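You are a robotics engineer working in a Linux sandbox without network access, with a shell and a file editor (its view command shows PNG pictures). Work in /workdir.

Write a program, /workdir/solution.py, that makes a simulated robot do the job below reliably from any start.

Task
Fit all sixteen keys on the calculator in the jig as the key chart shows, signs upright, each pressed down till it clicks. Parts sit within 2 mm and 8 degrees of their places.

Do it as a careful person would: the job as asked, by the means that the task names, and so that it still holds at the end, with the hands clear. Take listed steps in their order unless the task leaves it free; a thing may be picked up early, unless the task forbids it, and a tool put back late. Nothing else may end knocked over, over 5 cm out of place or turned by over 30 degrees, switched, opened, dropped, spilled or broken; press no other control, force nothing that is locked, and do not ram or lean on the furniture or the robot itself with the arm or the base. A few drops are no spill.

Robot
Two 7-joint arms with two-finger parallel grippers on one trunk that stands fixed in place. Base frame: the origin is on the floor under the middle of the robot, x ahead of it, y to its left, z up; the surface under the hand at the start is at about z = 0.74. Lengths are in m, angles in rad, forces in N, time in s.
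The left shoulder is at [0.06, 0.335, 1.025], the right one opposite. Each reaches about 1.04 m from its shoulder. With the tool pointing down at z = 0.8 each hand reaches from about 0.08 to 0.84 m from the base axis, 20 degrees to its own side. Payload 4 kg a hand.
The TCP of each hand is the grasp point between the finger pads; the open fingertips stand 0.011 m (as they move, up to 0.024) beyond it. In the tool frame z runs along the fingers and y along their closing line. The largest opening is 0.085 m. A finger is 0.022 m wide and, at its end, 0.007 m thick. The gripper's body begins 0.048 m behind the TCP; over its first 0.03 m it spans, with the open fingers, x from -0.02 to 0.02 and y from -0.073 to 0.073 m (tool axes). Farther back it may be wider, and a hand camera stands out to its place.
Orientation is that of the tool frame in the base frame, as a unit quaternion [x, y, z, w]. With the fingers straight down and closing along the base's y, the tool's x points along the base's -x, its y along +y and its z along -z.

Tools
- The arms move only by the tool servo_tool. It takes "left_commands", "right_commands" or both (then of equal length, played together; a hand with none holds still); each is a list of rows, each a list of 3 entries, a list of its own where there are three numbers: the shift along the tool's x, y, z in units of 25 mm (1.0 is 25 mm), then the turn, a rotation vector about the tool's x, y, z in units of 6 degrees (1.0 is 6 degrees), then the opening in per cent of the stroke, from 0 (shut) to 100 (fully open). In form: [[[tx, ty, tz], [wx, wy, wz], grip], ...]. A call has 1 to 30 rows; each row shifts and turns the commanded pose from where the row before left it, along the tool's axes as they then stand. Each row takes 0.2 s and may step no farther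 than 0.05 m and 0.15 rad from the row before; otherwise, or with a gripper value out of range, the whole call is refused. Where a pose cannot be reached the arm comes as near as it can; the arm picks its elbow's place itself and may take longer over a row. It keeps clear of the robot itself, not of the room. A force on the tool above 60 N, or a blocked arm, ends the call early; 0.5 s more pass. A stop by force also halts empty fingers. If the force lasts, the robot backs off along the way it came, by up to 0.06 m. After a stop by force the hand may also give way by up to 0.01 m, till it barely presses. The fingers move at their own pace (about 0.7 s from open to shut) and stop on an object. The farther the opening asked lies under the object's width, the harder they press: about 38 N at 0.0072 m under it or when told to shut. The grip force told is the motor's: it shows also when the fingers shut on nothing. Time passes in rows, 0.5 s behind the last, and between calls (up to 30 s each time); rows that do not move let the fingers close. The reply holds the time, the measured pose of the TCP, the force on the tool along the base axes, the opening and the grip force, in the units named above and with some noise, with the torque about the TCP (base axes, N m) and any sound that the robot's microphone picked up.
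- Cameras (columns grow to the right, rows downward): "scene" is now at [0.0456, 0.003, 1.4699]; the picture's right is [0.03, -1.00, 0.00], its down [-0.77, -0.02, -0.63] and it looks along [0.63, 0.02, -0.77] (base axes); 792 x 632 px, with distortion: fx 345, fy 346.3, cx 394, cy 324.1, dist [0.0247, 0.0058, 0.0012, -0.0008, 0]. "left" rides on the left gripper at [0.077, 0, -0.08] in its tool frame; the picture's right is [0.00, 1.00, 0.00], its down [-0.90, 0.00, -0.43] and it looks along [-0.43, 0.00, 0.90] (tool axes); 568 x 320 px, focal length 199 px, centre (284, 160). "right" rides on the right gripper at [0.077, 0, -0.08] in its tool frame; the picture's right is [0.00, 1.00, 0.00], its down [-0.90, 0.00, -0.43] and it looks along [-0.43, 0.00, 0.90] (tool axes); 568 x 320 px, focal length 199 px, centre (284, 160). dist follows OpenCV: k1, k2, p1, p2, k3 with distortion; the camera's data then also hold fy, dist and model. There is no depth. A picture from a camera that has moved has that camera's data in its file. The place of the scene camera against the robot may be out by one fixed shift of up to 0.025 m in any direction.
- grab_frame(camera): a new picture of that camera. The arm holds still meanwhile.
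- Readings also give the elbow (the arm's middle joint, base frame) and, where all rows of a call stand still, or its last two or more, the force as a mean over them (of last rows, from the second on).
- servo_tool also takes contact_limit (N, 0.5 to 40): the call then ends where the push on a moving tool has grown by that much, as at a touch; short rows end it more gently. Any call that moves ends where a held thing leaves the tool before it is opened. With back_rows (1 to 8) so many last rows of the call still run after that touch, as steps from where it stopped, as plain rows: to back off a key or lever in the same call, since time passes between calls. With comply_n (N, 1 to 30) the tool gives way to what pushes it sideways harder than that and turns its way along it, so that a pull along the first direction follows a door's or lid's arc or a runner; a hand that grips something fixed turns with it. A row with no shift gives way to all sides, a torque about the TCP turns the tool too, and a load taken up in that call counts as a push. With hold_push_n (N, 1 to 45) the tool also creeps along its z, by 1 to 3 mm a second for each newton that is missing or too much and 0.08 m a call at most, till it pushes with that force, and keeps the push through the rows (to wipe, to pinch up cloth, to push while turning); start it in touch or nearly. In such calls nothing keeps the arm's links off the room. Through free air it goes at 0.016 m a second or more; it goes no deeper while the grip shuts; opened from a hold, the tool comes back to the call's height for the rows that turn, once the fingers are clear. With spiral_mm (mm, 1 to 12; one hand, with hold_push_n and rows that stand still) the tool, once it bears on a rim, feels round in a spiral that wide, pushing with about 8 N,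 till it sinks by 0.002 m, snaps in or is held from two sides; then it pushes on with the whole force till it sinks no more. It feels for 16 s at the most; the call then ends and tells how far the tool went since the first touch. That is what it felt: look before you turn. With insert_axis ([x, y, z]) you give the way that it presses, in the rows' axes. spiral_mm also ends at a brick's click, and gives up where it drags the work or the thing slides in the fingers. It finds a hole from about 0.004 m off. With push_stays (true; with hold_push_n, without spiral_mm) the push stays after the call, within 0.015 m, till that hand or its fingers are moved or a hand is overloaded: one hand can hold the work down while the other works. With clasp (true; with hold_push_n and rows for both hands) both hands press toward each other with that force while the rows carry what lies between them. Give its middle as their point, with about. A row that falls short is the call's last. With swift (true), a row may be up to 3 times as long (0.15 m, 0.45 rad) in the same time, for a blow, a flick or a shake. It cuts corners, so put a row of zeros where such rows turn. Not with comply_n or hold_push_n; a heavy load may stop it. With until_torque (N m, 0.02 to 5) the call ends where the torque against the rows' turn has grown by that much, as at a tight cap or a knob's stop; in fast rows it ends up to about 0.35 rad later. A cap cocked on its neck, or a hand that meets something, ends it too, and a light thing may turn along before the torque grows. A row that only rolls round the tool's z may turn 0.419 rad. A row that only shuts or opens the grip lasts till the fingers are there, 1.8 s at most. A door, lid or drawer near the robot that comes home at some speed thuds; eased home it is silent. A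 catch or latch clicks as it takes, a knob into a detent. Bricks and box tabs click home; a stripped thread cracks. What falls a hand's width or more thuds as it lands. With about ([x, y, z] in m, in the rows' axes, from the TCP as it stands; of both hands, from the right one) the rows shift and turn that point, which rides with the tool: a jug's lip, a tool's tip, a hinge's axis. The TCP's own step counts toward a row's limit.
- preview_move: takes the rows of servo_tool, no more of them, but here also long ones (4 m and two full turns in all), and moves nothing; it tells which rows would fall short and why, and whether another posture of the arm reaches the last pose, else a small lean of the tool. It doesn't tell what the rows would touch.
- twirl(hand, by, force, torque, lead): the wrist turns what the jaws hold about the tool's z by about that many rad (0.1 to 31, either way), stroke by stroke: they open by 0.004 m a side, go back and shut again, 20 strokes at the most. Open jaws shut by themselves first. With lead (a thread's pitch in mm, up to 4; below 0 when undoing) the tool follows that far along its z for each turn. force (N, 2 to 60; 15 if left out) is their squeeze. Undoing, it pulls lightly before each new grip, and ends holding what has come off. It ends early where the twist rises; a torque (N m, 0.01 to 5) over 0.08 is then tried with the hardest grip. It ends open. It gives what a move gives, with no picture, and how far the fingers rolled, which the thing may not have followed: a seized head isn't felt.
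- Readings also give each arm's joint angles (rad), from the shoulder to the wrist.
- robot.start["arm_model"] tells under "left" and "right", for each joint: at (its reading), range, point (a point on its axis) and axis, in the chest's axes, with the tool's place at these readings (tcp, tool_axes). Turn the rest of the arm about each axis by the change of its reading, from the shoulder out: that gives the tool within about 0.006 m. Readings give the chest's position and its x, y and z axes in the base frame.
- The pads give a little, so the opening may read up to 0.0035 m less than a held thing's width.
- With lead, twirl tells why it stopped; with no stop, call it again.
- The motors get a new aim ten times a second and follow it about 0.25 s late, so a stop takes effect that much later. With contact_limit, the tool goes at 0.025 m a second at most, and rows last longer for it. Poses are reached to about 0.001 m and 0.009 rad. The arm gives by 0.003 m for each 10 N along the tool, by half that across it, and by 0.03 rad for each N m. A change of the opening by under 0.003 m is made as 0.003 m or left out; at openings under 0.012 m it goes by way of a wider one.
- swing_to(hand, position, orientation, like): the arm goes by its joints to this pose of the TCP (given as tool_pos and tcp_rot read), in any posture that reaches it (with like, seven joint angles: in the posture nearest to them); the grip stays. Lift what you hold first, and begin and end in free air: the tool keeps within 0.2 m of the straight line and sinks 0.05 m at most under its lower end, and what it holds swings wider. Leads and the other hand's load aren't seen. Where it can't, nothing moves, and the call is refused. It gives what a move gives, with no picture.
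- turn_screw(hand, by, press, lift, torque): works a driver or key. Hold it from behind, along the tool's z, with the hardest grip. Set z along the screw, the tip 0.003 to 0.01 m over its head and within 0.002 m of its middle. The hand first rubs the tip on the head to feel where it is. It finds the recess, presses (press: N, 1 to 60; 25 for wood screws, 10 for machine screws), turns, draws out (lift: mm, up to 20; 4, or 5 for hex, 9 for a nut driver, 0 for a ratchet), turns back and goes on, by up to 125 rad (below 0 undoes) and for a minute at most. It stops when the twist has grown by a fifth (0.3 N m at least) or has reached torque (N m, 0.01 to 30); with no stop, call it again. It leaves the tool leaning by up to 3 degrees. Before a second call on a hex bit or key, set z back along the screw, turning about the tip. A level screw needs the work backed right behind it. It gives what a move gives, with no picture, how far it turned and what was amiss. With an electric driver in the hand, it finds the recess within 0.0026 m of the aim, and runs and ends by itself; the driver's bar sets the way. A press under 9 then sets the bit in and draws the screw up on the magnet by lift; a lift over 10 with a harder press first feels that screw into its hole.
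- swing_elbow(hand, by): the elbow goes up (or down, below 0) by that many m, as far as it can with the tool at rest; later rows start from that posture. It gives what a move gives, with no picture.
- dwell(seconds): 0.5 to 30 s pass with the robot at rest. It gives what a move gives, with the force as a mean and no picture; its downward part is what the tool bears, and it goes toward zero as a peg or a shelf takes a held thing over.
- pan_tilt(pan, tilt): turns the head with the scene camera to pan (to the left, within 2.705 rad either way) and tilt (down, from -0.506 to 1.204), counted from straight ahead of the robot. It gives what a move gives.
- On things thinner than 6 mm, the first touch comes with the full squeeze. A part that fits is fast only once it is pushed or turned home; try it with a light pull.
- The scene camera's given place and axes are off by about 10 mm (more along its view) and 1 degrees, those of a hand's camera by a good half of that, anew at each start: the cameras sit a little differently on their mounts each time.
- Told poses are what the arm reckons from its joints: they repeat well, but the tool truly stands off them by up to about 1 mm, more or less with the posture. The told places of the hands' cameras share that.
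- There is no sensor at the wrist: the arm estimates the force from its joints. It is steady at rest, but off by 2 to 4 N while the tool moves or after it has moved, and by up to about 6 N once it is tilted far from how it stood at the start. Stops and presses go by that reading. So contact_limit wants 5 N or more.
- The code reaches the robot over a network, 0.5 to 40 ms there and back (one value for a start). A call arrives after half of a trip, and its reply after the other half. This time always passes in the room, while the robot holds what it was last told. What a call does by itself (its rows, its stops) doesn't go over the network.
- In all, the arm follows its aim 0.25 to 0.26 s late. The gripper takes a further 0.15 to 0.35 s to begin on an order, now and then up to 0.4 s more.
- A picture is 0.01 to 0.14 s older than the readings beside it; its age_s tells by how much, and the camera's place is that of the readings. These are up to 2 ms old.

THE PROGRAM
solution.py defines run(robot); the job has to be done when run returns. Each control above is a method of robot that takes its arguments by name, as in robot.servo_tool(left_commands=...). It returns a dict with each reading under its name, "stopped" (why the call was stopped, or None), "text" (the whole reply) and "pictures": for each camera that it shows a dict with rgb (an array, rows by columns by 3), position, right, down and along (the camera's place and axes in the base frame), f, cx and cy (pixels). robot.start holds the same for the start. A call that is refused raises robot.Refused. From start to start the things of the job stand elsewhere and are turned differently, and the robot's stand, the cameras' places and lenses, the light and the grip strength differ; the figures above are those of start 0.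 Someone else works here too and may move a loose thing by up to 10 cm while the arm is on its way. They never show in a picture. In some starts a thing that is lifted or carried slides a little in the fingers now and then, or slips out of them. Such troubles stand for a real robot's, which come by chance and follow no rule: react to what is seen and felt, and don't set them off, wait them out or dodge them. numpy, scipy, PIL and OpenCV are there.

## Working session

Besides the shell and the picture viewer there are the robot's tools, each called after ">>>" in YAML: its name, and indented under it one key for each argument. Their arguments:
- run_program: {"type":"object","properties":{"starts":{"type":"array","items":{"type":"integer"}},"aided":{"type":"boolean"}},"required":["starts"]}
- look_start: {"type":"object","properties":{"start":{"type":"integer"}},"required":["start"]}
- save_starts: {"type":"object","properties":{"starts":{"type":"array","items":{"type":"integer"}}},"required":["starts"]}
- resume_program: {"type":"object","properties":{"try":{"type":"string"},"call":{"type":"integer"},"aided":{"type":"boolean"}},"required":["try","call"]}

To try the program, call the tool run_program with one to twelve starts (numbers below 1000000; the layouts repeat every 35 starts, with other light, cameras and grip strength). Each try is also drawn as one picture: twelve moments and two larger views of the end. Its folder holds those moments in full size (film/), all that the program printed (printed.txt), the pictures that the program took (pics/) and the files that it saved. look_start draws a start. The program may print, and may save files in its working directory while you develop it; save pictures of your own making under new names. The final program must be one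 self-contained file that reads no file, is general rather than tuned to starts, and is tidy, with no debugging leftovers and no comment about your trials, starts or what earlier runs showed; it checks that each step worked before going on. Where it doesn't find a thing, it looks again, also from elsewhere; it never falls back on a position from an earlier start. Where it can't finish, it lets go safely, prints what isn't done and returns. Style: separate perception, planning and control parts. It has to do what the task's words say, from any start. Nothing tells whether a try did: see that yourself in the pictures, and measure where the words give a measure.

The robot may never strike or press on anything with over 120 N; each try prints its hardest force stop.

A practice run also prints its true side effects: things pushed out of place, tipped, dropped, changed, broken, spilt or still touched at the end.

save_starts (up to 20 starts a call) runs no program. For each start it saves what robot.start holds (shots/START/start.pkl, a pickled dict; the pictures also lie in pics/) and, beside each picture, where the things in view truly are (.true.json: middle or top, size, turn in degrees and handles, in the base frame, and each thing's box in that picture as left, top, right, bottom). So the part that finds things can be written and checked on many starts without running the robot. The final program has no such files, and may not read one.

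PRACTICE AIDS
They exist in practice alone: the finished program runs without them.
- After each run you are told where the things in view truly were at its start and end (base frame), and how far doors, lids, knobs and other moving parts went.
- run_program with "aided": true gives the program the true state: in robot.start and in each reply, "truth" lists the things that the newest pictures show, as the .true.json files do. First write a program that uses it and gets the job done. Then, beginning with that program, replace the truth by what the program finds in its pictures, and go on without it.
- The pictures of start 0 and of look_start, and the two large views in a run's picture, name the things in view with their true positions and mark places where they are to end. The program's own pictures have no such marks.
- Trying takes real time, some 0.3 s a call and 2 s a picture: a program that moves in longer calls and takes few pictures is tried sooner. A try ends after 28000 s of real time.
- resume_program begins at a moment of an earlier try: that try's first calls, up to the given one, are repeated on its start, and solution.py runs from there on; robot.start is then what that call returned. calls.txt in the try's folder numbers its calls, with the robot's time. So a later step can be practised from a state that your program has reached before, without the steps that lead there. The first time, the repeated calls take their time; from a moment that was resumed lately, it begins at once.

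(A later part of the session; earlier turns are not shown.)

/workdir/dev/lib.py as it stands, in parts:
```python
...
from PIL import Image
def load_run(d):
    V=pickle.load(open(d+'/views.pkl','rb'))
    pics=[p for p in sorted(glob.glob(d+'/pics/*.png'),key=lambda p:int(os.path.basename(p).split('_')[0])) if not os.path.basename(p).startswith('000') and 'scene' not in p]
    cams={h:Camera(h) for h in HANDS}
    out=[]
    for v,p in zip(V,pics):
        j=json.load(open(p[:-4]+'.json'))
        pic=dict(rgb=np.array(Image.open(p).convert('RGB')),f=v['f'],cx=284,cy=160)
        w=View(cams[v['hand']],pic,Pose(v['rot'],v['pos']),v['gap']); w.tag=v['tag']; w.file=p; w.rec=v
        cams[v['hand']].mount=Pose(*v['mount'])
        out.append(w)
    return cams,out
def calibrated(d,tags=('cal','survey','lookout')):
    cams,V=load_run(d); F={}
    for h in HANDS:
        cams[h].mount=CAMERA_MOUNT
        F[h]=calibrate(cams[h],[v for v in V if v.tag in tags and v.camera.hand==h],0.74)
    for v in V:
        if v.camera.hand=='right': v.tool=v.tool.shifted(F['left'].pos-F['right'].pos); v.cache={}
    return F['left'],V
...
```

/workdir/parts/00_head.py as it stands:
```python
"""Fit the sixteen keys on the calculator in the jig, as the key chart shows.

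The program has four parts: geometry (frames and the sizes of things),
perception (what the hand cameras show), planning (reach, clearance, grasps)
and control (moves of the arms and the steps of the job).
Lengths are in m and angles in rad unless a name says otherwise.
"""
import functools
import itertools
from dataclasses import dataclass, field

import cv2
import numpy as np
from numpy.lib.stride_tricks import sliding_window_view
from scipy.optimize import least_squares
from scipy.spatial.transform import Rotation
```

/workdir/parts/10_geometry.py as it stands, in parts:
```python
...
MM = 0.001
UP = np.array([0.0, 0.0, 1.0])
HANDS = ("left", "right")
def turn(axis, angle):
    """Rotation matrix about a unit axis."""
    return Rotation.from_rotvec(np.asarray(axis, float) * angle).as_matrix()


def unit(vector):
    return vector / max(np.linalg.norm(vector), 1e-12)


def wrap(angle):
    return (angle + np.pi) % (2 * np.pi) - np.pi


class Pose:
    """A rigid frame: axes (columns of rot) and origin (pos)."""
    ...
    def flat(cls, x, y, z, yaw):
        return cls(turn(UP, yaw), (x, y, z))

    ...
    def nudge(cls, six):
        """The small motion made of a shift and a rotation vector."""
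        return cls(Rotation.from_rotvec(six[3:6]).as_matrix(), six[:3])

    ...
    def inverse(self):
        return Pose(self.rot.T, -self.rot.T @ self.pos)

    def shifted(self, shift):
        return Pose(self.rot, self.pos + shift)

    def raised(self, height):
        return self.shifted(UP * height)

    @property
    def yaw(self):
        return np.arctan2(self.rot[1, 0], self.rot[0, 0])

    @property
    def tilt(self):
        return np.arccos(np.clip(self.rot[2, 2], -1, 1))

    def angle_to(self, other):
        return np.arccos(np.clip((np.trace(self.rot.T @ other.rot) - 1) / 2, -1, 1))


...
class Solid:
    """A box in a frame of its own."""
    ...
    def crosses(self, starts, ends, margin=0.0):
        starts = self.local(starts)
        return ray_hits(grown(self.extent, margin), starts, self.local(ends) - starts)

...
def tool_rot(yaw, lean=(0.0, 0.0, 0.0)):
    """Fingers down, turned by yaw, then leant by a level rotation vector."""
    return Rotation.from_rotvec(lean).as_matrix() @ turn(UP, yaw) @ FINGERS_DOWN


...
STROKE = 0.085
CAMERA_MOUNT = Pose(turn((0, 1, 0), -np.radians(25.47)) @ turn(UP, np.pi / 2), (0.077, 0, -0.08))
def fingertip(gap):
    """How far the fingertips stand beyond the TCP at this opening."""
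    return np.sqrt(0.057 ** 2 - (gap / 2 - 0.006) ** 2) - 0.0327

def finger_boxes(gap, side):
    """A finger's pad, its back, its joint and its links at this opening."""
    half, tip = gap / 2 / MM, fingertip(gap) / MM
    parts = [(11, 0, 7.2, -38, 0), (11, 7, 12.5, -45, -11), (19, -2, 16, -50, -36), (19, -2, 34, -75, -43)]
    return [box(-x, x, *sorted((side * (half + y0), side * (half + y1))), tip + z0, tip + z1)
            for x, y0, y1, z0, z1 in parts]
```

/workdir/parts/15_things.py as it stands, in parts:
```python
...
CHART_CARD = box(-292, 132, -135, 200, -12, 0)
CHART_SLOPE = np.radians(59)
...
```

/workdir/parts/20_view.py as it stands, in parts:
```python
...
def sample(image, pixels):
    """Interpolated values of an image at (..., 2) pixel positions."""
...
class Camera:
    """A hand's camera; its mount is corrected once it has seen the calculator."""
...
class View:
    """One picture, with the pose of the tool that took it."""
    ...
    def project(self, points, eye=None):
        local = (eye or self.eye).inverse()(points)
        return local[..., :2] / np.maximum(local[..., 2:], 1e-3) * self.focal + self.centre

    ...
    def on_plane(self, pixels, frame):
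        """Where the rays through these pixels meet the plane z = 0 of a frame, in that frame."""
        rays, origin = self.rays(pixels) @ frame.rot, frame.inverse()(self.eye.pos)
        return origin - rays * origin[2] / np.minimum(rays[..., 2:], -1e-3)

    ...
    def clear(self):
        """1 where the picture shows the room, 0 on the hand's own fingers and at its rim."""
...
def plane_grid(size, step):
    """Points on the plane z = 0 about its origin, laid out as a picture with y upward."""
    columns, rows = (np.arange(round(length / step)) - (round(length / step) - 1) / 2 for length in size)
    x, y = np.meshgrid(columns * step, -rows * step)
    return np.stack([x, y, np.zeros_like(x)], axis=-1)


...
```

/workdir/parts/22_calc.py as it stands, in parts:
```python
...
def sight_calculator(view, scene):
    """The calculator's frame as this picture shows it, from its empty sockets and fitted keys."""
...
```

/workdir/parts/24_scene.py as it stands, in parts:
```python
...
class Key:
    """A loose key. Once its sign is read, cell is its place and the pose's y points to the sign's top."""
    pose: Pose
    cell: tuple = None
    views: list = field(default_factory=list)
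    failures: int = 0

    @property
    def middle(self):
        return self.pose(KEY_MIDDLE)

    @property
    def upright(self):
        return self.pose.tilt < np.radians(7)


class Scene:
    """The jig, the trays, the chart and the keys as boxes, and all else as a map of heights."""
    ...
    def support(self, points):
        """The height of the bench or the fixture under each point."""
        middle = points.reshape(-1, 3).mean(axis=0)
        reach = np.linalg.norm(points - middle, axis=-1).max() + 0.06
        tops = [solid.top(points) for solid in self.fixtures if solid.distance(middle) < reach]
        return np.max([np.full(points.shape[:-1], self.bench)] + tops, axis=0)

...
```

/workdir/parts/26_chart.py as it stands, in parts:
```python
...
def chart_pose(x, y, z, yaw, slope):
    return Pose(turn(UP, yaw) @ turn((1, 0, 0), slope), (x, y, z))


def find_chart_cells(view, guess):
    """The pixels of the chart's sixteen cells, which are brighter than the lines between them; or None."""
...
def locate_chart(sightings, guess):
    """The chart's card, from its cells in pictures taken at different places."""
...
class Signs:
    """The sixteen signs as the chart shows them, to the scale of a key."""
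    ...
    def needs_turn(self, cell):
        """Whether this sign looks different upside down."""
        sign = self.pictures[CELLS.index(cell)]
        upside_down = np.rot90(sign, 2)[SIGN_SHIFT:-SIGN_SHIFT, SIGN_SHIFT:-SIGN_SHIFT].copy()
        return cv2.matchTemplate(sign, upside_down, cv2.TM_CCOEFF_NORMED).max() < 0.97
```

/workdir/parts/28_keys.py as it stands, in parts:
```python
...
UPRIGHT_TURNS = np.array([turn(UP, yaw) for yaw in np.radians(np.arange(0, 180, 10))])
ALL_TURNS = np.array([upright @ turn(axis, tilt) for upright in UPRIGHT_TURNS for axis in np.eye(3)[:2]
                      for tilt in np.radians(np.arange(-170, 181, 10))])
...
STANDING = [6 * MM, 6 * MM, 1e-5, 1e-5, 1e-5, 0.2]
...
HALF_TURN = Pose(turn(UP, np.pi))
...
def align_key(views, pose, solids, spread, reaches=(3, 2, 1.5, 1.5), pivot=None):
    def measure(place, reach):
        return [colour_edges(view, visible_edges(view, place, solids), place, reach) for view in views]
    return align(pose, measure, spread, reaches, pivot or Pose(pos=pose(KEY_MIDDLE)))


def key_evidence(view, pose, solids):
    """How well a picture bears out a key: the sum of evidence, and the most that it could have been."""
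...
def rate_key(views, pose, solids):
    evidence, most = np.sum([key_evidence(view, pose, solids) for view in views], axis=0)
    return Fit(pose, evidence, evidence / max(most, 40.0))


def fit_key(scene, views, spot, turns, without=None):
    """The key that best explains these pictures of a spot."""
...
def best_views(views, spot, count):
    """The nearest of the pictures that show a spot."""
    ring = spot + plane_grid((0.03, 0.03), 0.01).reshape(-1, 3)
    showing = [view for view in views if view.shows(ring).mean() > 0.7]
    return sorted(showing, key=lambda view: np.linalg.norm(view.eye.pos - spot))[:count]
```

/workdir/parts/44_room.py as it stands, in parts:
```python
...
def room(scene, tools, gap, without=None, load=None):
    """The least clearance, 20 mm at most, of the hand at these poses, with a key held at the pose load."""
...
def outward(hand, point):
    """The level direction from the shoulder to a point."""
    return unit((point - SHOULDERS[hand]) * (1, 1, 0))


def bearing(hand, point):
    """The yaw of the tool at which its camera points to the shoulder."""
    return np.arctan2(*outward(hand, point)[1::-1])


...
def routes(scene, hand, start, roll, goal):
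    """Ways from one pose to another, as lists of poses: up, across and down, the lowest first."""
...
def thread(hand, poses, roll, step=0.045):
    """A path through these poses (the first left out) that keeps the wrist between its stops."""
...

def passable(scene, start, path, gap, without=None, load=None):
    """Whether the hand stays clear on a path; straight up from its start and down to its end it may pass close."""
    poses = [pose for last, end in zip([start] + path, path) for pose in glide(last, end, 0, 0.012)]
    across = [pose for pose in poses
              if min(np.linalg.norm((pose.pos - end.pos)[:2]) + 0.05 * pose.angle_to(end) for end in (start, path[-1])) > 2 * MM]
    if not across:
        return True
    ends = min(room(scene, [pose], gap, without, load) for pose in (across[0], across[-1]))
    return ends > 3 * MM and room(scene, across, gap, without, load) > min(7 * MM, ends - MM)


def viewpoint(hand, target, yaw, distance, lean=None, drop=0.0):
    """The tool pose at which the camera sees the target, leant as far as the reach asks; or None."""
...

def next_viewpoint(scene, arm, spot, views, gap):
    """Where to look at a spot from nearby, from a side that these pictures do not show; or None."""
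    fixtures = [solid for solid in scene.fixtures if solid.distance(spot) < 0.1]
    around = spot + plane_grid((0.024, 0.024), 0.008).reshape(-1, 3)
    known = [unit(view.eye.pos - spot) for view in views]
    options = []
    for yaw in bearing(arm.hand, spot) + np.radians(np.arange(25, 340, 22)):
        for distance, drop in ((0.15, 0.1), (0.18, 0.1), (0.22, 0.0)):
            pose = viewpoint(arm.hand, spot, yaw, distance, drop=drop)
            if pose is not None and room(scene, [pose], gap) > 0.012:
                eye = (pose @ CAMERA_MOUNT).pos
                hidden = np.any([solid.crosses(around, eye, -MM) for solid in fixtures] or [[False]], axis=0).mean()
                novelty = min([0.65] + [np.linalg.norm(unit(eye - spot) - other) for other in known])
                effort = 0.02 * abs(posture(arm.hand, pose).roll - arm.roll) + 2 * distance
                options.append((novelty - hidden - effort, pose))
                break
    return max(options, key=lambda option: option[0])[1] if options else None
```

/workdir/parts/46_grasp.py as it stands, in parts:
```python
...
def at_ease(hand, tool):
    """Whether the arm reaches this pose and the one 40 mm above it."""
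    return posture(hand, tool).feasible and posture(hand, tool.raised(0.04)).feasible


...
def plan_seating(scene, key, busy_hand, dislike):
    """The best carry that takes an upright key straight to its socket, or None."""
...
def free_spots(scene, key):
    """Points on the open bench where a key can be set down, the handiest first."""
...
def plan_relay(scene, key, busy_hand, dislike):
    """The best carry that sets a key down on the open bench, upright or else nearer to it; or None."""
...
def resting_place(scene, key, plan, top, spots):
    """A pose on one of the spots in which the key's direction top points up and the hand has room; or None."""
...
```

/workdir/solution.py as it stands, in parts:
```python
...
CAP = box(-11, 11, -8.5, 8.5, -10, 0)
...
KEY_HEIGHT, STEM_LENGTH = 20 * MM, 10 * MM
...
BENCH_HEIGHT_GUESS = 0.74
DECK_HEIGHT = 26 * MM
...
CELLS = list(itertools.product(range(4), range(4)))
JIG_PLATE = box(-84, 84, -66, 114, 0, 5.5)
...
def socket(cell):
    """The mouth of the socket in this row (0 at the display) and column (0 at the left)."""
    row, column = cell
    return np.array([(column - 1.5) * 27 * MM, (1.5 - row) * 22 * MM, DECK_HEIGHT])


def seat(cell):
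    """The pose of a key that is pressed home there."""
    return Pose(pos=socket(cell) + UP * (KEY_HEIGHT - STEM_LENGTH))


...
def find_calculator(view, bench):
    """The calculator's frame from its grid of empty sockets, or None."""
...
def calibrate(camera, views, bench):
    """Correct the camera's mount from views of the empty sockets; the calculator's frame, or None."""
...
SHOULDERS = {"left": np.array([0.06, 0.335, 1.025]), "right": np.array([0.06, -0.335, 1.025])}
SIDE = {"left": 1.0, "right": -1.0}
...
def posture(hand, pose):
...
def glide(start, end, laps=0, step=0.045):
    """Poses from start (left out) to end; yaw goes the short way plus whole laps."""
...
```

```bash
cd /workdir && cat > parts/05_dev.py <<'EOF'
import pickle, time  #DEV
np.set_printoptions(precision=2, suppress=True, linewidth=200)  #DEV
VIEWS, TAG, NOW, LOG = [], [''], [0.0], []  #DEV
def log(*a):  #DEV
    if not LOG: LOG.append(open('log.txt', 'w'))  #DEV
    print('%6.1f' % NOW[0], *[round(float(x), 2) if isinstance(x, (float, np.floating)) else x for x in a], file=LOG[0], flush=True)  #DEV
def record(view, arm):  #DEV
    view.number = len(VIEWS)  #DEV
    VIEWS.append(dict(tag=TAG[0], hand=arm.hand, rot=view.tool.rot, pos=view.tool.pos, gap=view.gap, f=view.focal, t=arm.reading['t'], mount=(arm.camera.mount.rot, arm.camera.mount.pos), shift=arm.shift.copy()))  #DEV
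    pickle.dump(VIEWS, open('views.pkl', 'wb'))  #DEV
def keep(name, thing):  #DEV
    with open('kept.pkl', 'ab') as out: pickle.dump((name, NOW[0], len(VIEWS), thing), out)  #DEV
def pp(pose):  #DEV
    return '(%.1f %.1f %.1f y%.0f t%.0f)' % (*(pose.pos * 1000), np.degrees(pose.yaw), np.degrees(pose.tilt))  #DEV
EOF
cat > parts/60_arm.py <<'EOF'

# =============================================================================
# Control: one arm
# =============================================================================

class Setback(Exception):
    """A step did not go as planned."""


class Arm:
    """An arm with its gripper and camera.

    aim is the commanded pose, from which the next rows count. shift brings
    this arm's readings into the frame that both arms share.
    """

    def __init__(self, robot, hand):
        self.robot, self.hand = robot, hand
        self.camera = Camera(hand)
        self.reading = robot.start
        self.shift = np.zeros(3)
        self.aim = self.pose
        self.opening = STROKE
        self.heard = []
        self.camera_offsets = []

    def read(self, name):
        return self.reading[f"{self.hand}_{name}"]

    @property
    def pose(self):
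        return Pose(Rotation.from_quat(self.read("tcp_rot")).as_matrix(), self.read("tool_pos") + self.shift)

    @property
    def gap(self):
        return self.read("finger_gap")

    @property
    def roll(self):
        return np.pi - SIDE[self.hand] * self.read("joint angles")[6]

    @property
    def tangled(self):
        """Whether the elbow has strayed far from its place above the line from shoulder to wrist."""
        joints = self.read("joint angles")
        return joints[1] < 0 or joints[3] < 0 or joints[5] < 0 or abs(joints[2]) > 1.1

    def rows(self, path):
        rows = []
        for last, pose in zip([self.aim] + path, path):
            step = last.inverse() @ pose
            spin = Rotation.from_matrix(step.rot).as_rotvec(degrees=True)
            rows.append([(step.pos / 0.025).tolist(), (spin / 6).tolist(), 100 * self.opening / STROKE])
        return {f"{self.hand}_commands": rows}

    def call(self, tool, **arguments):
        try:
            self.reading = tool(**arguments)
        except self.robot.Refused as refusal:
            raise Setback(f"a move was refused: {refusal}") from refusal
        NOW[0] = self.reading['t']  #DEV
        if self.reading.get("heard"):
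            self.heard.append(str(self.reading["heard"]))
            log('heard', self.reading['heard'])  #DEV

    def can_follow(self, path):
        """Whether the robot finds every part of a path in reach."""
        stride = -(-len(path) // 30)
        try:
            reply = self.robot.preview_move(**self.rows(path[::-stride][::-1]))
        except self.robot.Refused as e:
            log('preview refused', e)  #DEV
            return True
        if 'fall short' in reply['text']: log('preview', reply['text'])  #DEV
        return "fall short" not in reply["text"]

    def follow(self, path, **options):
        """Run along these poses; whether the arm got through without a stop."""
        for first in range(0, len(path), 30):
            part = path[first:first + 30]
            self.call(self.robot.servo_tool, **self.rows(part), **options)
            self.aim = part[-1]
            if self.reading["stopped"]:
                log("stopped", self.hand, self.reading["stopped"], self.read('force'), self.gap * 1000)  #DEV
                self.aim = self.pose
                return False
        return True

    def sweep(self, path, **options):
        """Follow a path through free air to its end, and keep aim true to where the tool comes."""
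        if not self.follow(path, **options):
            raise Setback(f"the {self.hand} arm was stopped: {self.reading['stopped']}")
        miss = self.aim.inverse() @ self.pose
        spin = Rotation.from_matrix(miss.rot).as_rotvec()
        far = np.linalg.norm(miss.pos) > 8 * MM or np.linalg.norm(spin) > 0.08
        if np.linalg.norm(miss.pos) > 3 * MM or np.linalg.norm(spin) > 0.03: log('miss', miss.pos * 1000, np.degrees(spin), self.read('joint angles'))  #DEV
        self.aim = self.pose if far else self.aim @ Pose.nudge(0.25 * np.append(miss.pos, spin))
        if far:
            raise Setback(f"the {self.hand} arm fell short")

    def go(self, *poses, step=0.045, **options):
        self.sweep(thread(self.hand, [self.aim, *poses], self.roll, step), **options)

    def step(self, shift, stride=0.045, **options):
        """Shift the commanded pose; whether the arm got through without a stop."""
        return self.follow(glide(self.aim, self.aim.shifted(shift), step=stride), **options)

    def trim(self, goal, point, tolerance=0.4 * MM):
        """Take out what friction in the joints leaves between a point on the tool and its goal."""
        for _ in range(4):
            miss = goal(point) - self.pose(point)
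            log('   trim', miss * 1000)  #DEV
            if abs(miss).max() < tolerance or not self.step(np.clip(miss, -3 * MM, 3 * MM)):
                return

    def grip(self, opening):
        self.opening = opening
        self.follow([self.aim] * 2)

    def untangle(self):
        """Bring the elbow back up while the tool stays where it is, in free air."""
        self.call(self.robot.swing_to, hand=self.hand, position=(self.aim.pos - self.shift).tolist(),
                  orientation=Rotation.from_matrix(self.aim.rot).as_quat().tolist(),
                  like=posture(self.hand, self.aim).joints)
        log('untangled', self.read('joint angles'))  #DEV

    def look(self):
        """A new picture. The camera's told place is finer than the tool's, but stands off it by a fixed shift."""
        picture = self.robot.grab_frame(camera=self.hand)["pictures"][self.hand]
        axes = np.array([picture["right"], picture["down"], picture["along"]]).T
        tool = Pose(Rotation.from_matrix(axes).as_matrix(), picture["position"] + self.shift) @ CAMERA_MOUNT.inverse()
        self.camera_offsets.append(tool.pos - self.pose.pos)
        view = View(self.camera, picture, tool.shifted(-np.median(self.camera_offsets, axis=0)), self.gap)
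        record(view, self)  #DEV
        return view

EOF
cat > parts/70_robot.py <<'EOF'

# =============================================================================
# Control: two arms over the bench
# =============================================================================

class Crew:
    """Both arms: one works over the bench while the other waits at its side."""

    def __init__(self, robot):
        self.arms = {hand: Arm(robot, hand) for hand in HANDS}
        self.busy = self.arms["left"]
        self.scene = None

    def park(self, arm):
        side = SIDE[arm.hand]
        rest = Pose(tool_rot(1.2 * side), (0.36, 0.45 * side, 0.98))
        if self.scene is not None and self.route(arm, rest):
            self.travel(arm, rest)
        else:
            arm.go(arm.aim.raised(max(0.0, 0.93 - arm.aim.pos[2])), rest)
        if arm.tangled:
            arm.untangle()

    def use(self, hand):
        """The arm of this side, with the other out of its way."""
        if self.busy.hand != hand or self.busy.tangled:
            log('park', self.busy.hand, self.busy.read('joint angles'))  #DEV
            self.park(self.busy)
            self.busy = self.arms[hand]
        return self.busy

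    def handiest(self, point):
        """The side that is to look at a point: the busy one, unless the point is far from it."""
        distances = {hand: np.linalg.norm((point - SHOULDERS[hand])[:2]) for hand in HANDS}
        return self.busy.hand if distances[self.busy.hand] < 0.68 else min(distances, key=distances.get)

    def route(self, arm, goal, load=None):
        """A clear path that the arm can follow, or None."""
        gap = arm.gap if load else max(arm.gap, arm.opening)
        refusals = 0
        for path in routes(self.scene, arm.hand, arm.aim, arm.roll, goal):
            if refusals < 4 and passable(self.scene, arm.aim, path, gap, load):
                if arm.can_follow(path):
                    return path
                refusals += 1
        return None

    def travel(self, arm, goal, load=None):
        """Bring the tool to a pose; load is the pose of a held key in the tool frame."""
        path = self.route(arm, goal, load)
        if path is None:
            log('no route', arm.hand, pp(arm.aim), pp(goal), arm.read('joint angles'), posture(arm.hand, goal))  #DEV
            raise Setback(f"the {arm.hand} arm finds no way to {goal.pos.round(2)}")
        arm.sweep(path)

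    def look_from(self, arm, poses):
        """Pictures from those of these poses that the hand can get to."""
        views = []
        for pose in poses:
            if pose is not None and room(self.scene, [pose], STROKE) > 0.01:
                arm.opening = STROKE
                path = self.route(arm, pose)
                if path is not None:
                    arm.sweep(path)
                    views.append(arm.look())
        return views

    def look_at(self, spot, views):
        """A close picture of a spot, from a side that these pictures do not show."""
        arm = self.use(self.handiest(spot))
        for pose in viewpoints(self.scene, arm.hand, arm.roll, spot, views)[:4]:
            for view in self.look_from(arm, [pose]):
                return view
        raise Setback(f"no hand can look at {spot.round(2)}")

EOF
cat > parts/72_study.py <<'EOF'

# =============================================================================
# Control: getting to know the bench
# =============================================================================

LOOKOUTS = [(0.56, 0.03, 0.96), (0.60, -0.06, 0.93), (0.48, 0.10, 0.93), (0.66, 0.10, 0.93), (0.46, -0.10, 0.93),
            (0.56, 0.22, 0.96), (0.52, -0.20, 0.96)]
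# Views of the sockets: the wrist's roll, the camera's distance and how far the sockets lie to its side.
CALIBRATION_VIEWS = [(0.5, 0.22, 0.15), (0.5, 0.22, -0.15), (0.5, 0.16, 0.03), (1.5, 0.16, -0.03), (2.5, 0.165, 0.03),
                     (3.5, 0.165, 0.0), (4.7, 0.16, 0.0)]
SURVEY_SPOTS = [(0.09, 0.11), (0.27, 0.11), (0.27, -0.02), (0.09, -0.02), (0.09, -0.16), (0.27, -0.16)]
PLAIN_KEY, DOUBTFUL_KEY = 0.42, 0.27  # shares of the evidence that a key can give
SURE_SIGN, SURE_TURN = 12.0, 3.0  # leads of a reading over the next best


def find_jig(crew):
    """Look down on the bench from above till the calculator shows; its rough frame."""
    arm = crew.use("left")
    for place in LOOKOUTS:
        arm.go(Pose(tool_rot(0.1), place))
        sighting = find_calculator(arm.look(), BENCH_HEIGHT_GUESS)
        if sighting:
            return sighting.frame
    raise Setback("the calculator is not in sight")


def touch_deck(crew, arm):
    """Feel for the calculator's bare deck with shut fingers; the height of the bench as this arm reckons it."""
    target = crew.scene.frame((-0.015 * SIDE[arm.hand], -0.02, DECK_HEIGHT + 0.025))
    sideways = np.cross(outward(arm.hand, target), UP)
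    turns = [tool_rot(bearing(arm.hand, target) + 0.5 * SIDE[arm.hand], sideways * lean) for lean in np.arange(0, 0.5, 0.05)]
    poses = [Pose(rot, target - rot[:, 2] * fingertip(0)) for rot in turns]
    arm.opening = 0.0
    crew.travel(arm, next((pose for pose in poses if at_ease(arm.hand, pose)), poses[-1]))
    for _ in range(3):
        if not arm.step(-0.05 * UP, 4 * MM, contact_limit=6):
            touched = arm.pose(FINGERTIPS)[:, 2].min()
            arm.step(-3 * MM * UP)
            pressed = arm.pose(FINGERTIPS)[:, 2].min()
            log('touch', arm.hand, touched * 1000, pressed * 1000, arm.read('force'))  #DEV
            if touched - pressed < MM:
                arm.step(0.04 * UP)
                return touched - DECK_HEIGHT
    raise Setback("the calculator's deck was not felt")


def calibrate_arm(crew, arm):
    """Find how the arm's camera sits and where this arm has the calculator; its frame and the pictures."""
    bench, side = touch_deck(crew, arm), SIDE[arm.hand]
    middle = crew.scene.frame((0, 0, DECK_HEIGHT))
    views = []
    for further in (0.0, 0.45, 0.9):
        yaws = [bearing(arm.hand, middle) + side * (roll + further) for roll, _, _ in CALIBRATION_VIEWS]
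        views += crew.look_from(arm, [viewpoint(arm.hand, middle + turn(UP, yaw)[:, 1] * aside, yaw, distance)
                                      for yaw, (_, distance, aside) in zip(yaws, CALIBRATION_VIEWS)])
        frame = calibrate(arm.camera, views, bench)
        if frame is not None:
            log('calibrated', arm.hand, pp(frame), np.degrees(frame.yaw), arm.camera.residual[0], arm.camera.residual[1][:6] * 1000, arm.camera.residual[2], len(views))  #DEV
            return frame, views
    raise Setback(f"the {arm.hand} camera does not show the sockets well")


def read_chart(crew):
    """Look at the chart behind the jig from several places; its signs."""
    scene, sightings = crew.scene, []
    guess = scene.frame @ chart_pose(0.05, 0.27, 0.11, 0.0, CHART_SLOPE)
    lean = guess.rot[:, 0] * np.radians(44)
    for hand, aside, distance in [("left", -0.05, 0.3), ("left", 0.04, 0.3), ("left", 0.0, 0.28), ("left", -0.1, 0.36),
                                  ("right", 0.1, 0.36), ("right", 0.0, 0.36), ("right", 0.05, 0.3)]:
        arm = crew.use(hand)
        pose = viewpoint(hand, guess((aside, 0, 0)), guess.yaw + np.pi / 2, distance, lean, drop=-0.2)
        for view in crew.look_from(arm, [pose]):
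            cells = find_chart_cells(view, guess)
            log('chart', cells is not None)  #DEV
            if cells is not None:
                sightings.append((view, cells))
                guess = guess @ Pose(pos=view.on_plane(cells, guess).mean(axis=0))
        if len(sightings) == 3:
            break
    if len(sightings) < 2:
        raise Setback("the key chart is not readable")
    scene.charts = [locate_chart(sightings, guess)]
    log('chart', pp(scene.frame.inverse() @ scene.charts[0].pose), scene.charts[0].extent[0, 0] / CHART_CARD[0, 0])  #DEV
    keep('chart', (scene.charts[0].pose.rot, scene.charts[0].pose.pos, scene.charts[0].extent, Signs(sightings).pictures))  #DEV
    return Signs(sightings)


def prepare(crew):
    """Park both arms, find the calculator and set both cameras by it; the pictures that were taken."""
    for arm in crew.arms.values():
        crew.park(arm)
    TAG[0] = 'lookout'  #DEV
    crew.scene = Scene(find_jig(crew))
    TAG[0] = 'cal'  #DEV
    right = crew.use("right")
    frame, views = calibrate_arm(crew, right)
    crew.scene = Scene(frame)
    left = crew.use("left")
    own, more = calibrate_arm(crew, left)
    left.shift = frame.pos - own.pos
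    left.aim = left.aim.shifted(left.shift)
    crew.scene = Scene(Pose.flat(*frame.pos, frame.yaw + wrap(own.yaw - frame.yaw) / 2))
    keep('frame', (crew.scene.frame.rot, crew.scene.frame.pos, left.shift))  #DEV
    return views + [view.shifted(left.shift) for view in more]


def consider(scene, views, spot):
    """Add a loose key to the scene if the pictures show one near this spot that is not yet known."""
    views = best_views(views, spot, 5)
    if not views:
        return
    fit = fit_key(scene, views, spot, UPRIGHT_TURNS)
    if fit.share < PLAIN_KEY + 0.1:
        fit = fit_key(scene, views, spot, ALL_TURNS)
    key = Key(fit.pose, views=views)
    apart = all(solid.distance(key.middle) > 3 * MM for solid in scene.solids(key.middle, 0.02))
    log('  spot', spot * 1000, pp(fit.pose), 'ev', fit.evidence, 'sh', fit.share, len(views), apart)  #DEV
    if apart and fit.share > DOUBTFUL_KEY and fit.evidence > 60:
        scene.loose.append(key)


def survey(crew, views, number):
    """Look over the bench with both hands, each time from a little elsewhere, and list the loose keys anew."""
    scene, views = crew.scene, list(views)
    TAG[0] = 'survey'  #DEV
    elsewhere = turn(UP, 2.4 * number)[:, 0] * 0.03 * (number > 0)
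    for hand in sorted(HANDS, key=lambda hand: hand != crew.busy.hand):
        side = SIDE[hand]
        targets = [scene.frame((-side * across, ahead, 0)) + elsewhere for across, ahead in SURVEY_SPOTS]
        yaws = [side * max(side * bearing(hand, target) + 0.35, 0.0) for target in targets]
        views += crew.look_from(crew.use(hand), [viewpoint(hand, *pair, 0.26) for pair in zip(targets, yaws)])
    scene.loose = []
    for spot in scene.survey(views):
        if scene.missing > -2 and all(np.linalg.norm((spot - key.middle)[:2]) > 0.014 for key in scene.loose):
            consider(scene, views, spot)
    log('survey', len(views), 'views', len(scene.loose), 'keys', [pp(tray.pose) for tray in scene.trays])  #DEV


def comb(crew, hint):
    """Search the jig and the trays, on which the map shows no keys, beginning nearest to a hint."""
    scene = crew.scene
    TAG[0] = 'comb'  #DEV
    for area in sorted([Solid(scene.frame, JIG_PLATE)] + scene.trays, key=lambda area: area.distance(hint)):
        middle, views = area.pose(area.extent.mean(axis=0)), []
        arm = crew.use(crew.handiest(middle))
        for roll in (0.6, 1.9, 3.1, 4.4, 5.7):
            views += crew.look_from(arm, [viewpoint(arm.hand, middle, bearing(arm.hand, middle) + roll, 0.2)])
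        spots = plane_grid(np.ptp(area.extent, axis=0)[:2] + 0.014, 0.028).reshape(-1, 3) @ area.pose.rot.T + middle
        spots[:, 2] = scene.support(spots) + 0.01
        for spot in sorted(spots, key=lambda spot: np.linalg.norm(spot - hint)):
            consider(scene, views, spot)
            if scene.missing <= 0:
                return


def take_reading(scene, signs, key, views):
    """Read an upright key's sign and turn its frame to match; whether the reading is sure."""
    reading = signs.read(views, key.pose, scene.solids(key.middle, 0.08, key))
    log('  read', NAMES[CELLS.index(reading.cell)], 'rev', reading.reversed, 'lead', reading.lead, 'turn', reading.turn_lead, 'like', reading.likeness)  #DEV
    if reading.lead < SURE_SIGN or reading.likeness < 0.7 or reading.cell in scene.fitted:
        return False
    key.cell = reading.cell
    if not signs.needs_turn(key.cell):
        return True
    if reading.reversed:
        key.pose = key.pose @ HALF_TURN
    return reading.turn_lead > SURE_TURN


def study(crew, signs, key):
    """Look at a key from nearby till its pose is sure, and its sign too if it stands upright."""
    scene, close, earlier = crew.scene, [], key.views[:3]
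    TAG[0] = 'study'  #DEV
    key.cell = None
    while len(close) < 6:
        close.append(crew.look_at(key.middle, close))
        fit = fit_key(scene, close + earlier, key.middle, ALL_TURNS, key)
        newest = rate_key(close[-1:], fit.pose, scene.solids(key.middle, 0.08, key))
        log('  study', close[-1].number, pp(fit.pose), 'ev', fit.evidence, 'sh', fit.share, 'newest', newest.share)  #DEV
        if earlier and newest.share < DOUBTFUL_KEY:
            earlier = []
            continue
        if fit.share < DOUBTFUL_KEY and len(close) >= 3:
            break
        if fit.share > DOUBTFUL_KEY and len(close + earlier) >= 2:
            key.pose, key.views = fit.pose, close + earlier
            if take_reading(scene, signs, key, key.views) if key.upright else len(close) >= 4:
                return
    if key.cell is None:
        raise Setback(f"no readable key at {key.middle.round(2)}")

EOF
cat > parts/74_carry.py <<'EOF'

# =============================================================================
# Control: carrying, fitting and pressing a key
# =============================================================================

HOVER = 0.035
STEM_TIP = np.array([0, 0, -KEY_HEIGHT])
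ENTERED = 2.2 * MM  # a stem this deep in its socket is past the rim
PROBES = [np.zeros(3)] + [turn(UP, angle)[:, 1] * radius * MM for radius in (1.6, 3.0)
                          for angle in np.radians([0, 180, 90, 270, 45, 225, 135, 315])]


class Carry:
    """One key from its place to its goal. held is its pose in the tool frame while it is gripped."""

    def __init__(self, crew, signs, key, plan):
        self.crew, self.scene, self.signs, self.key, self.plan = crew, crew.scene, signs, key, plan
        self.arm = crew.use(plan.hand)
        self.held = self.picture = None

    @property
    def gripping(self):
        return abs(self.arm.gap - self.plan.width) < 4 * MM

    def tool_for(self, pose):
        return pose @ self.held.inverse()

    def aim_anew(self):
        """From above the key, check that it is still there and as it was read, and take its place afresh."""
        key, solids = self.key, self.scene.solids(self.key.middle, 0.08, self.key)
        TAG[0] = 'pregrasp'  #DEV
        view = self.arm.look()
        pose = align_key([view], key.pose, solids, STANDING if key.pose.tilt < 1e-3 else [MM] * 3 + [0.02] * 3)
        evidence, most = key_evidence(view, pose, solids)
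        log('  pregrasp', view.number, (pose.pos - key.pose.pos) * 1000, np.degrees(pose.angle_to(key.pose)), 'share', evidence / max(most, 1), most)  #DEV
        if evidence < 0.2 * most:
            raise Setback(f"the key at {key.middle.round(2)} has been moved")
        key.pose, cell = pose, key.cell
        if self.plan.seats:
            take_reading(self.scene, self.signs, key, [view] + key.views)
            if key.cell != cell or key.pose is not pose:
                raise Setback("a key reads otherwise than before")

    def pick(self):
        arm, key, plan = self.arm, self.key, self.plan
        arm.opening = plan.opening
        self.crew.travel(arm, (key.pose @ plan.hold).raised(HOVER))
        self.aim_anew()
        grasp = key.pose @ plan.hold
        arm.go(grasp.raised(0.022))
        arm.trim(grasp.raised(0.022), FINGERTIPS.mean(axis=0), min(plan.slack / 3, 1.2 * MM))
        if not arm.step(-0.022 * UP, 5 * MM, contact_limit=8):
            raise Setback(f"the fingers met something at {key.middle.round(2)}")
        arm.trim(grasp, FINGERTIPS.mean(axis=0), 0.8 * MM)
        arm.grip(0.0)
        log('  gripped', arm.gap * 1000, arm.read('finger_force'), (arm.pose.pos - grasp.pos) * 1000)  #DEV
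        self.held = squared(arm.pose.inverse() @ key.pose, plan.hold.rot[:, 1])
        self.scene.loose.remove(key)
        if not self.gripping:
            raise Setback(f"the grip at {key.middle.round(2)} missed")
        arm.go(arm.aim.raised(6 * MM), arm.aim.raised(HOVER), step=0.01)
        self.check_grip()
        TAG[0] = 'held'  #DEV
        self.picture = arm.look()
        before = self.held  #DEV
        keep('held', (self.held.rot, self.held.pos))  #DEV
        self.held = measure_hold(self.picture, self.held)
        log('  held', self.picture.number, (self.held(STEM_TIP) - before(STEM_TIP)) * 1000, (self.held.pos - before.pos) * 1000, np.degrees(self.held.angle_to(before)), 'share', rate_key([self.picture], self.picture.tool @ self.held, []).share)  #DEV

    def check_grip(self):
        if not self.gripping:
            raise Setback("a key slipped out of the fingers")

    def bring(self, pose):
        """Carry the key to a pose in free air."""
        self.crew.travel(self.arm, self.tool_for(pose), self.held)
        self.check_grip()

    def let_go(self, rise):
        self.arm.grip(self.plan.opening)
        self.held = None
        self.arm.step(rise * UP, 0.01)

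    def put_down(self, goal):
        arm = self.arm
        self.bring(goal.raised(0.03))
        arm.go(self.tool_for(goal.raised(3 * MM)), step=0.01)
        arm.trim(self.tool_for(goal.raised(3 * MM)), self.held.pos, 0.6 * MM)
        self.check_grip()
        arm.step(-3.8 * MM * UP, 2 * MM)
        self.key.pose, self.key.views = arm.pose @ self.held, []
        log('  put', pp(self.key.pose), arm.read('force'))  #DEV
        self.scene.loose.append(self.key)
        self.let_go(HOVER)

    def insert(self):
        """Set the stem into its socket, as far as the fingers allow; the calculator's frame as seen from there."""
        arm, cell = self.arm, self.key.cell
        self.bring((self.scene.frame @ seat(cell)).raised(STEM_LENGTH + 0.02))
        arm.go(self.tool_for((self.scene.frame @ seat(cell)).raised(STEM_LENGTH + 5 * MM)), step=0.01)
        self.check_grip()
        TAG[0] = 'hover'  #DEV
        view = arm.look()
        frame = sight_calculator(view, self.scene)
        slide = slide_in_hand(self.picture, view, self.held)
        log('  hover', view.number, (frame(socket(cell)) - self.scene.frame(socket(cell))) * 1000, np.degrees(frame.yaw - self.scene.frame.yaw), 'slide', slide * 1000)  #DEV
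        arm.heard.clear()
        for probe in PROBES:
            above = self.tool_for((frame @ Pose(pos=probe) @ seat(cell)).raised(STEM_LENGTH + 2 * MM))
            arm.follow(glide(arm.aim, above))
            arm.trim(above, self.held(STEM_TIP))
            if self.sinks(frame(socket(cell))):
                return frame
            arm.step(UP * (above.pos[2] - arm.aim.pos[2]))
            self.check_grip()
        raise Setback("a key does not enter its socket")

    def sinks(self, mouth):
        """Push the key down; whether its stem goes into the socket rather than standing on the rim."""
        def depth():
            return mouth[2] - self.arm.pose(self.held(STEM_TIP))[2]
        self.arm.step((-depth() + 4.5 * MM) * -UP, 1.7 * MM)
        first = depth()
        log('  push', first * 1000, (self.arm.pose(self.held(STEM_TIP)) - mouth)[:2] * 1000, self.arm.read('force'))  #DEV
        if first > ENTERED:
            return True
        self.arm.step(-3 * MM * UP, 1.5 * MM)
        log('  push more', depth() * 1000, self.arm.read('force'))  #DEV
        return depth() > ENTERED or depth() > first + 1.3 * MM

    def fit(self):
        frame = self.insert()
        self.let_go(SEATING_DEPTH + 7 * MM)
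        press(self.arm, frame @ seat(self.key.cell))
        self.scene.fitted[self.key.cell] = self.scene.frame @ seat(self.key.cell)

    def give_up(self):
        """After a setback: come clear, and set the key on the open bench if it is still held."""
        arm = self.arm
        if self.held is not None and self.gripping:
            arm.step(0.02 * UP)
            self.plan.hold = self.held.inverse()
            spots = free_spots(self.scene, self.key)
            line = np.round(self.plan.hold.rot[:, 1])
            for top in sorted((UP, np.cross(line, UP), np.cross(UP, line), -UP), key=lambda top: top @ self.plan.hold.rot[:, 2]):
                goal = resting_place(self.scene, self.key, self.plan, top, spots)
                if goal is not None:
                    self.put_down(goal)
                    return
        arm.grip(max(self.plan.opening, arm.gap + 4 * MM))
        arm.step(HOVER * UP)


def press(arm, home):
    """Press a key that stands in its socket with the shut fingers, till it clicks and lies at its pose home."""
    arm.grip(0.0)
    tips = arm.pose(FINGERTIPS)
    weights = np.exp((tips[:, 2].min() - tips[:, 2]) / MM)
    point = weights @ FINGERTIPS / weights.sum()
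    shift = (home.pos - arm.pose(point)) * (1, 1, 0)
    if np.linalg.norm(shift) > MM:
        arm.step(shift)
    for beyond in (5 * MM, 9 * MM, 14 * MM):
        lowest = arm.aim(FINGERTIPS)[:, 2].min()
        arm.step(UP * (home.pos[2] - beyond - lowest), 3 * MM)
        proud = arm.pose(FINGERTIPS)[:, 2].min() - home.pos[2]
        log('  press', proud * 1000, arm.read('force'), arm.heard)  #DEV
        if proud < 1.5 * MM and arm.heard:
            break
    arm.step(UP * (beyond + 0.025))
    if proud > 1.5 * MM:
        raise Setback("a key does not go home")

EOF
cat > parts/90_job.py <<'EOF'

# =============================================================================
# Control: the job
# =============================================================================

MOST_SURVEYS = 14


class Job:
    """Surveys the bench and fits the keys it finds; after each setback it surveys again."""

    def __init__(self, crew):
        self.crew = crew
        self.signs = None
        self.troubles = []  # (place, plan or None) of each setback

    @property
    def scene(self):
        return self.crew.scene

    def troubles_at(self, key):
        return [plan for place, plan in self.troubles if np.linalg.norm((place - key.middle)[:2]) < 0.015]

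    def next_key(self):
        """Keys on the calculator come first, troublesome and tipped ones last."""
        def rank(key):
            on_calculator = key.middle[2] > self.scene.bench + DECK_HEIGHT
            return (len(self.troubles_at(key)) - on_calculator, not key.upright,
                    self.crew.handiest(key.middle) != self.crew.busy.hand, key.middle[0])
        return min(self.scene.loose, key=rank)

    def plan(self, key):
        failed = [plan for plan in self.troubles_at(key) if plan is not None]

        def dislike(plan):
            return sum(8.0 for other in failed if other.hand == plan.hand and other.hold.angle_to(plan.hold) < 0.3)
        request = self.scene, key, self.crew.busy.hand, dislike
        return (plan_seating(*request) if key.upright else None) or plan_relay(*request)

    def fit(self, key):
        """Bring one key to its socket, by way of the open bench if it has to be turned or handed on."""
        for _ in range(5):
            place, plan, carry = key.middle, None, None
            log('KEY', pp(key.pose))  #DEV
            try:
                study(self.crew, self.signs, key)
                plan = self.plan(key)
                if plan is None:
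                    raise Setback(f"no grip for the key at {place.round(2)}")
                log('  plan', plan.hand, 'seats' if plan.seats else 'relay', plan.width * 1000, plan.slack * 1000, 'lean', *[np.degrees(np.arcsin(-(pose @ plan.hold).rot[2, 0])) for pose in (key.pose, plan.goal)], 'tip', plan.hold((0, 0, 0.024)) * 1000, pp(plan.goal), self.crew.arms[plan.hand].read('joint angles'))  #DEV
                carry = Carry(self.crew, self.signs, key, plan)
                carry.pick()
                if plan.seats:
                    carry.fit()
                    log('FITTED', NAMES[CELLS.index(key.cell)], len(self.scene.fitted))  #DEV
                    return
                carry.put_down(plan.goal)
            except Setback:
                self.troubles.append((place, plan))
                self.last_seen = self.crew.busy.pose.pos
                if carry:
                    carry.give_up()
                raise
        raise Setback("a key does not come upright")

    def work(self):
        views = prepare(self.crew)
        TAG[0] = 'chart'  #DEV
        self.signs = read_chart(self.crew)
        self.last_seen = self.scene.frame.pos
        for number in range(MOST_SURVEYS):
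            try:
                survey(self.crew, views if number == 0 else [], number)
                if self.scene.missing > 0:
                    comb(self.crew, self.last_seen)
                while self.scene.loose and len(self.scene.fitted) < len(CELLS):
                    self.fit(self.next_key())
            except Setback as setback:
                print(f"setback: {setback}")
                log('SETBACK', setback)  #DEV
            if len(self.scene.fitted) == len(CELLS):
                break

    def check(self):
        """Look at the calculator from two sides; the cells whose keys are not seen in place."""
        scene, views = self.scene, []
        TAG[0] = 'check'  #DEV
        middle = scene.frame((0, 0, DECK_HEIGHT))
        arm = self.crew.use(self.crew.handiest(middle))
        for roll in (1.0, 3.1, 5.2):
            views += self.crew.look_from(arm, [viewpoint(arm.hand, middle, bearing(arm.hand, middle) + roll, 0.16)])
        wrong = []
        for cell in CELLS:
            reading = self.signs.read(views, scene.frame @ seat(cell), [])
            log('check', NAMES[CELLS.index(cell)], NAMES[CELLS.index(reading.cell)], reading.reversed, reading.lead, reading.turn_lead, reading.likeness)  #DEV
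            upside_down = reading.reversed and reading.turn_lead > SURE_TURN and self.signs.needs_turn(cell)
            if cell not in scene.fitted or reading.cell != cell or upside_down:
                wrong.append(cell)
        return wrong


def run(robot):
    crew = Crew(robot)
    job, undone = Job(crew), CELLS
    try:
        job.work()
        undone = job.check()
    except Setback as setback:
        print(f"stopped: {setback}")
        log('STOPPED', setback)  #DEV
    crew.busy.opening = STROKE
    crew.park(crew.busy)
    log('END', undone)  #DEV
    if undone:
        print("not done: the keys in (row, column)", [(row + 1, column + 1) for row, column in undone])
    else:
        print("all sixteen keys are fitted")
EOF
python3 - <<'EOF'
p='/workdir/parts/05_dev.py'; s=open(p).read()
s+="NAMES = 'seven eight nine divide four five six times one two three minus clear zero equals plus'.split()  #DEV\n"
open(p,'w').write(s)
p='/workdir/parts/10_geometry.py'; s=open(p).read()
s=s.replace('''def finger_boxes(gap, side):''','''FINGERTIPS = np.array([(x * MM, y * MM, fingertip(0)) for x in (-11, 11) for y in (-7, 7)])  # of the shut hand


def finger_boxes(gap, side):''')
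open(p,'w').write(s)
p='/workdir/parts/20_view.py'; s=open(p).read()
s=s.replace('''    @property
    def eye(self):''','''    def shifted(self, shift):
        view = copy.copy(self)
        view.tool, view.cache = self.tool.shifted(shift), {}
        return view

    @property
    def eye(self):''')
open(p,'w').write(s)
p='/workdir/parts/00_head.py'; s=open(p).read()
s=s.replace("import functools","import copy\nimport functools")
open(p,'w').write(s)
p='/workdir/parts/24_scene.py'; s=open(p).read()
s=s.replace("    failures: int = 0\n","")
s=s.replace('''    @property
    def fixtures(self):''','''    @property
    def missing(self):
        return len(CELLS) - len(self.fitted) - len(self.loose)

    @property
    def fixtures(self):''')
open(p,'w').write(s)
p='/workdir/parts/44_room.py'; s=open(p).read()
s=s.replace("def passable(scene, start, path, gap, without=None, load=None):","def passable(scene, start, path, gap, load=None):")
s=s.replace("room(scene, [pose], gap, without, load) for","room(scene, [pose], gap, load=load) for").replace("room(scene, across, gap, without, load)","room(scene, across, gap, load=load)")
a=s.index("def next_viewpoint")
s=s[:a]+'''def viewpoints(scene, hand, roll, spot, views):
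    """Where to look at a spot from nearby; first the sides that nothing hides and these pictures do not show."""
    fixtures = [solid for solid in scene.fixtures if solid.distance(spot) < 0.1]
    around = spot + plane_grid((0.024, 0.024), 0.008).reshape(-1, 3)
    known = [unit(view.eye.pos - spot) for view in views]
    options = []
    for yaw in bearing(hand, spot) + np.radians(np.arange(25, 340, 22)):
        for distance in (0.15, 0.18, 0.22):
            pose = viewpoint(hand, spot, yaw, distance, drop=0.1)
            if pose is not None and room(scene, [pose], STROKE) > 0.012:
                eye = (pose @ CAMERA_MOUNT).pos
                hidden = np.any([solid.crosses(around, eye, -MM) for solid in fixtures] or [[False]], axis=0).mean()
                novelty = min([0.65] + [np.linalg.norm(unit(eye - spot) - other) for other in known])
                slant = max(0.0, 0.8 - unit(eye - spot)[2])
                effort = 0.02 * abs(posture(hand, pose).roll - roll) + 2 * distance
                options.append((hidden + slant + effort - novelty, pose))
                break
    return [pose for _, pose in sorted(options, key=lambda option: option[0])]

'''
open(p,'w').write(s)
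p='/workdir/parts/28_keys.py'; s=open(p).read()
s+='''
def squared(held, line):
    """A key's pose in the tool frame, once the pads have turned its direction line to theirs and centred it."""
    seen = held.rot @ line
    axis = np.cross(seen, (0, 1, 0))
    rot = turn(unit(axis), np.arctan2(np.linalg.norm(axis), seen[1])) @ held.rot
    return Pose(rot, held(CAP.mean(axis=0)) * (1, 0, 1) - rot @ CAP.mean(axis=0))


def measure_hold(view, held):
    """The pose of a gripped key in the tool frame, from a picture and a close guess."""
    pose = view.tool @ held
    spread = [0.6 * MM, 0.2 * MM, 0.3 * MM, 1e-5, 0.02, 1e-5]
    return view.tool.inverse() @ align_key([view], pose, [], spread, (2.5, 2, 1.5), Pose(view.tool.rot, pose.pos))


def slide_in_hand(before, after, held):
    """How far the sign of a gripped key has moved between two pictures, in the key's frame."""
    step = 0.25 * MM
    sign, face = (sample(view.tone, view.project((view.tool @ held)(plane_grid(size, step)))).mean(axis=2)
                  for view, size in ((before, (0.015, 0.013)), (after, (0.025, 0.023))))
    scores = cv2.matchTemplate(face, sign, cv2.TM_CCOEFF_NORMED)
    row, column = np.array(np.unravel_index(scores.argmax(), scores.shape)) - len(scores) // 2
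    log('  slide score', scores.max())  #DEV
    return np.array([column, -row, 0]) * step

'''
open(p,'w').write(s)
EOF
sed -i 's/^def load_run/def load_run/' dev/lib.py; dev/build.sh && wc -l solution.py
```

```text
2110 solution.py
```

>>> run_program:
  starts: [1]

```text
start 1: the program ran to its end; ended at 183 s after 201 calls; force stops 0; side effects: none; picture: runs/010_start1/film.png
truly, at the start (base frame, m): seven key middle [0.693, 0.196, 0.75], turned -41.0 degrees; eight key middle [0.511, 0.209, 0.75], turned 41.0 degrees; nine key middle [0.628, 0.173, 0.75], turned -164.0 degrees; divide key middle [0.464, -0.176, 0.75], turned -90.0 degrees; four key middle [0.781, -0.068, 0.75], turned 94.0 degrees; five key middle [0.508, -0.159, 0.75], turned -164.0 degrees; six key middle [0.611, -0.388, 0.75], turned -156.0 degrees; times key middle [0.672, -0.007, 0.75], turned 148.0 degrees; one key middle [0.543, -0.087, 0.75], turned 165.0 degrees; two key middle [0.721, 0.007, 0.75], turned -24.0 degrees; three key middle [0.57, -0.15, 0.75], turned -19.0 degrees; minus key middle [0.788, -0.2, 0.75], turned -141.0 degrees; clear key middle [0.491, -0.079, 0.75], turned 32.0 degrees; zero key middle [0.496, 0.015, 0.75], turned 168.0 degrees; equals key middle [0.823, 0.19, 0.75], turned 132.0 degrees; plus key middle [0.447, -0.268, 0.75], turned 16.0 degrees
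truly, at the end (base frame, m): seven key middle [0.693, 0.196, 0.75], turned -41.0 degrees; eight key middle [0.511, 0.209, 0.75], turned 41.0 degrees; nine key middle [0.628, 0.173, 0.75], turned -164.0 degrees; divide key middle [0.464, -0.176, 0.75], turned -90.0 degrees; four key middle [0.781, -0.068, 0.75], turned 94.0 degrees; five key middle [0.508, -0.159, 0.75], turned -164.0 degrees; six key middle [0.611, -0.388, 0.75], turned -156.0 degrees; times key middle [0.672, -0.007, 0.75], turned 148.0 degrees; one key middle [0.543, -0.087, 0.75], turned 165.0 degrees; two key middle [0.721, 0.007, 0.75], turned -24.0 degrees; three key middle [0.57, -0.15, 0.75], turned -19.0 degrees; minus key middle [0.788, -0.2, 0.75], turned -141.0 degrees; clear key middle [0.491, -0.079, 0.75], turned 32.0 degrees; zero key middle [0.496, 0.015, 0.75], turned 168.0 degrees; equals key middle [0.823, 0.19, 0.75], turned 132.0 degrees; plus key middle [0.447, -0.268, 0.75], turned 16.0 degrees
setback: a move was refused: 104.94117647058823 is not a number from 0 to 100
not done: the keys in (row, column) [(1, 1), (1, 2), (1, 3), (1, 4), (2, 1), (2, 2), (2, 3), (2, 4), (3, 1), (3, 2), (3, 3), (3, 4), (4, 1), (4, 2), (4, 3), (4, 4)]
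```

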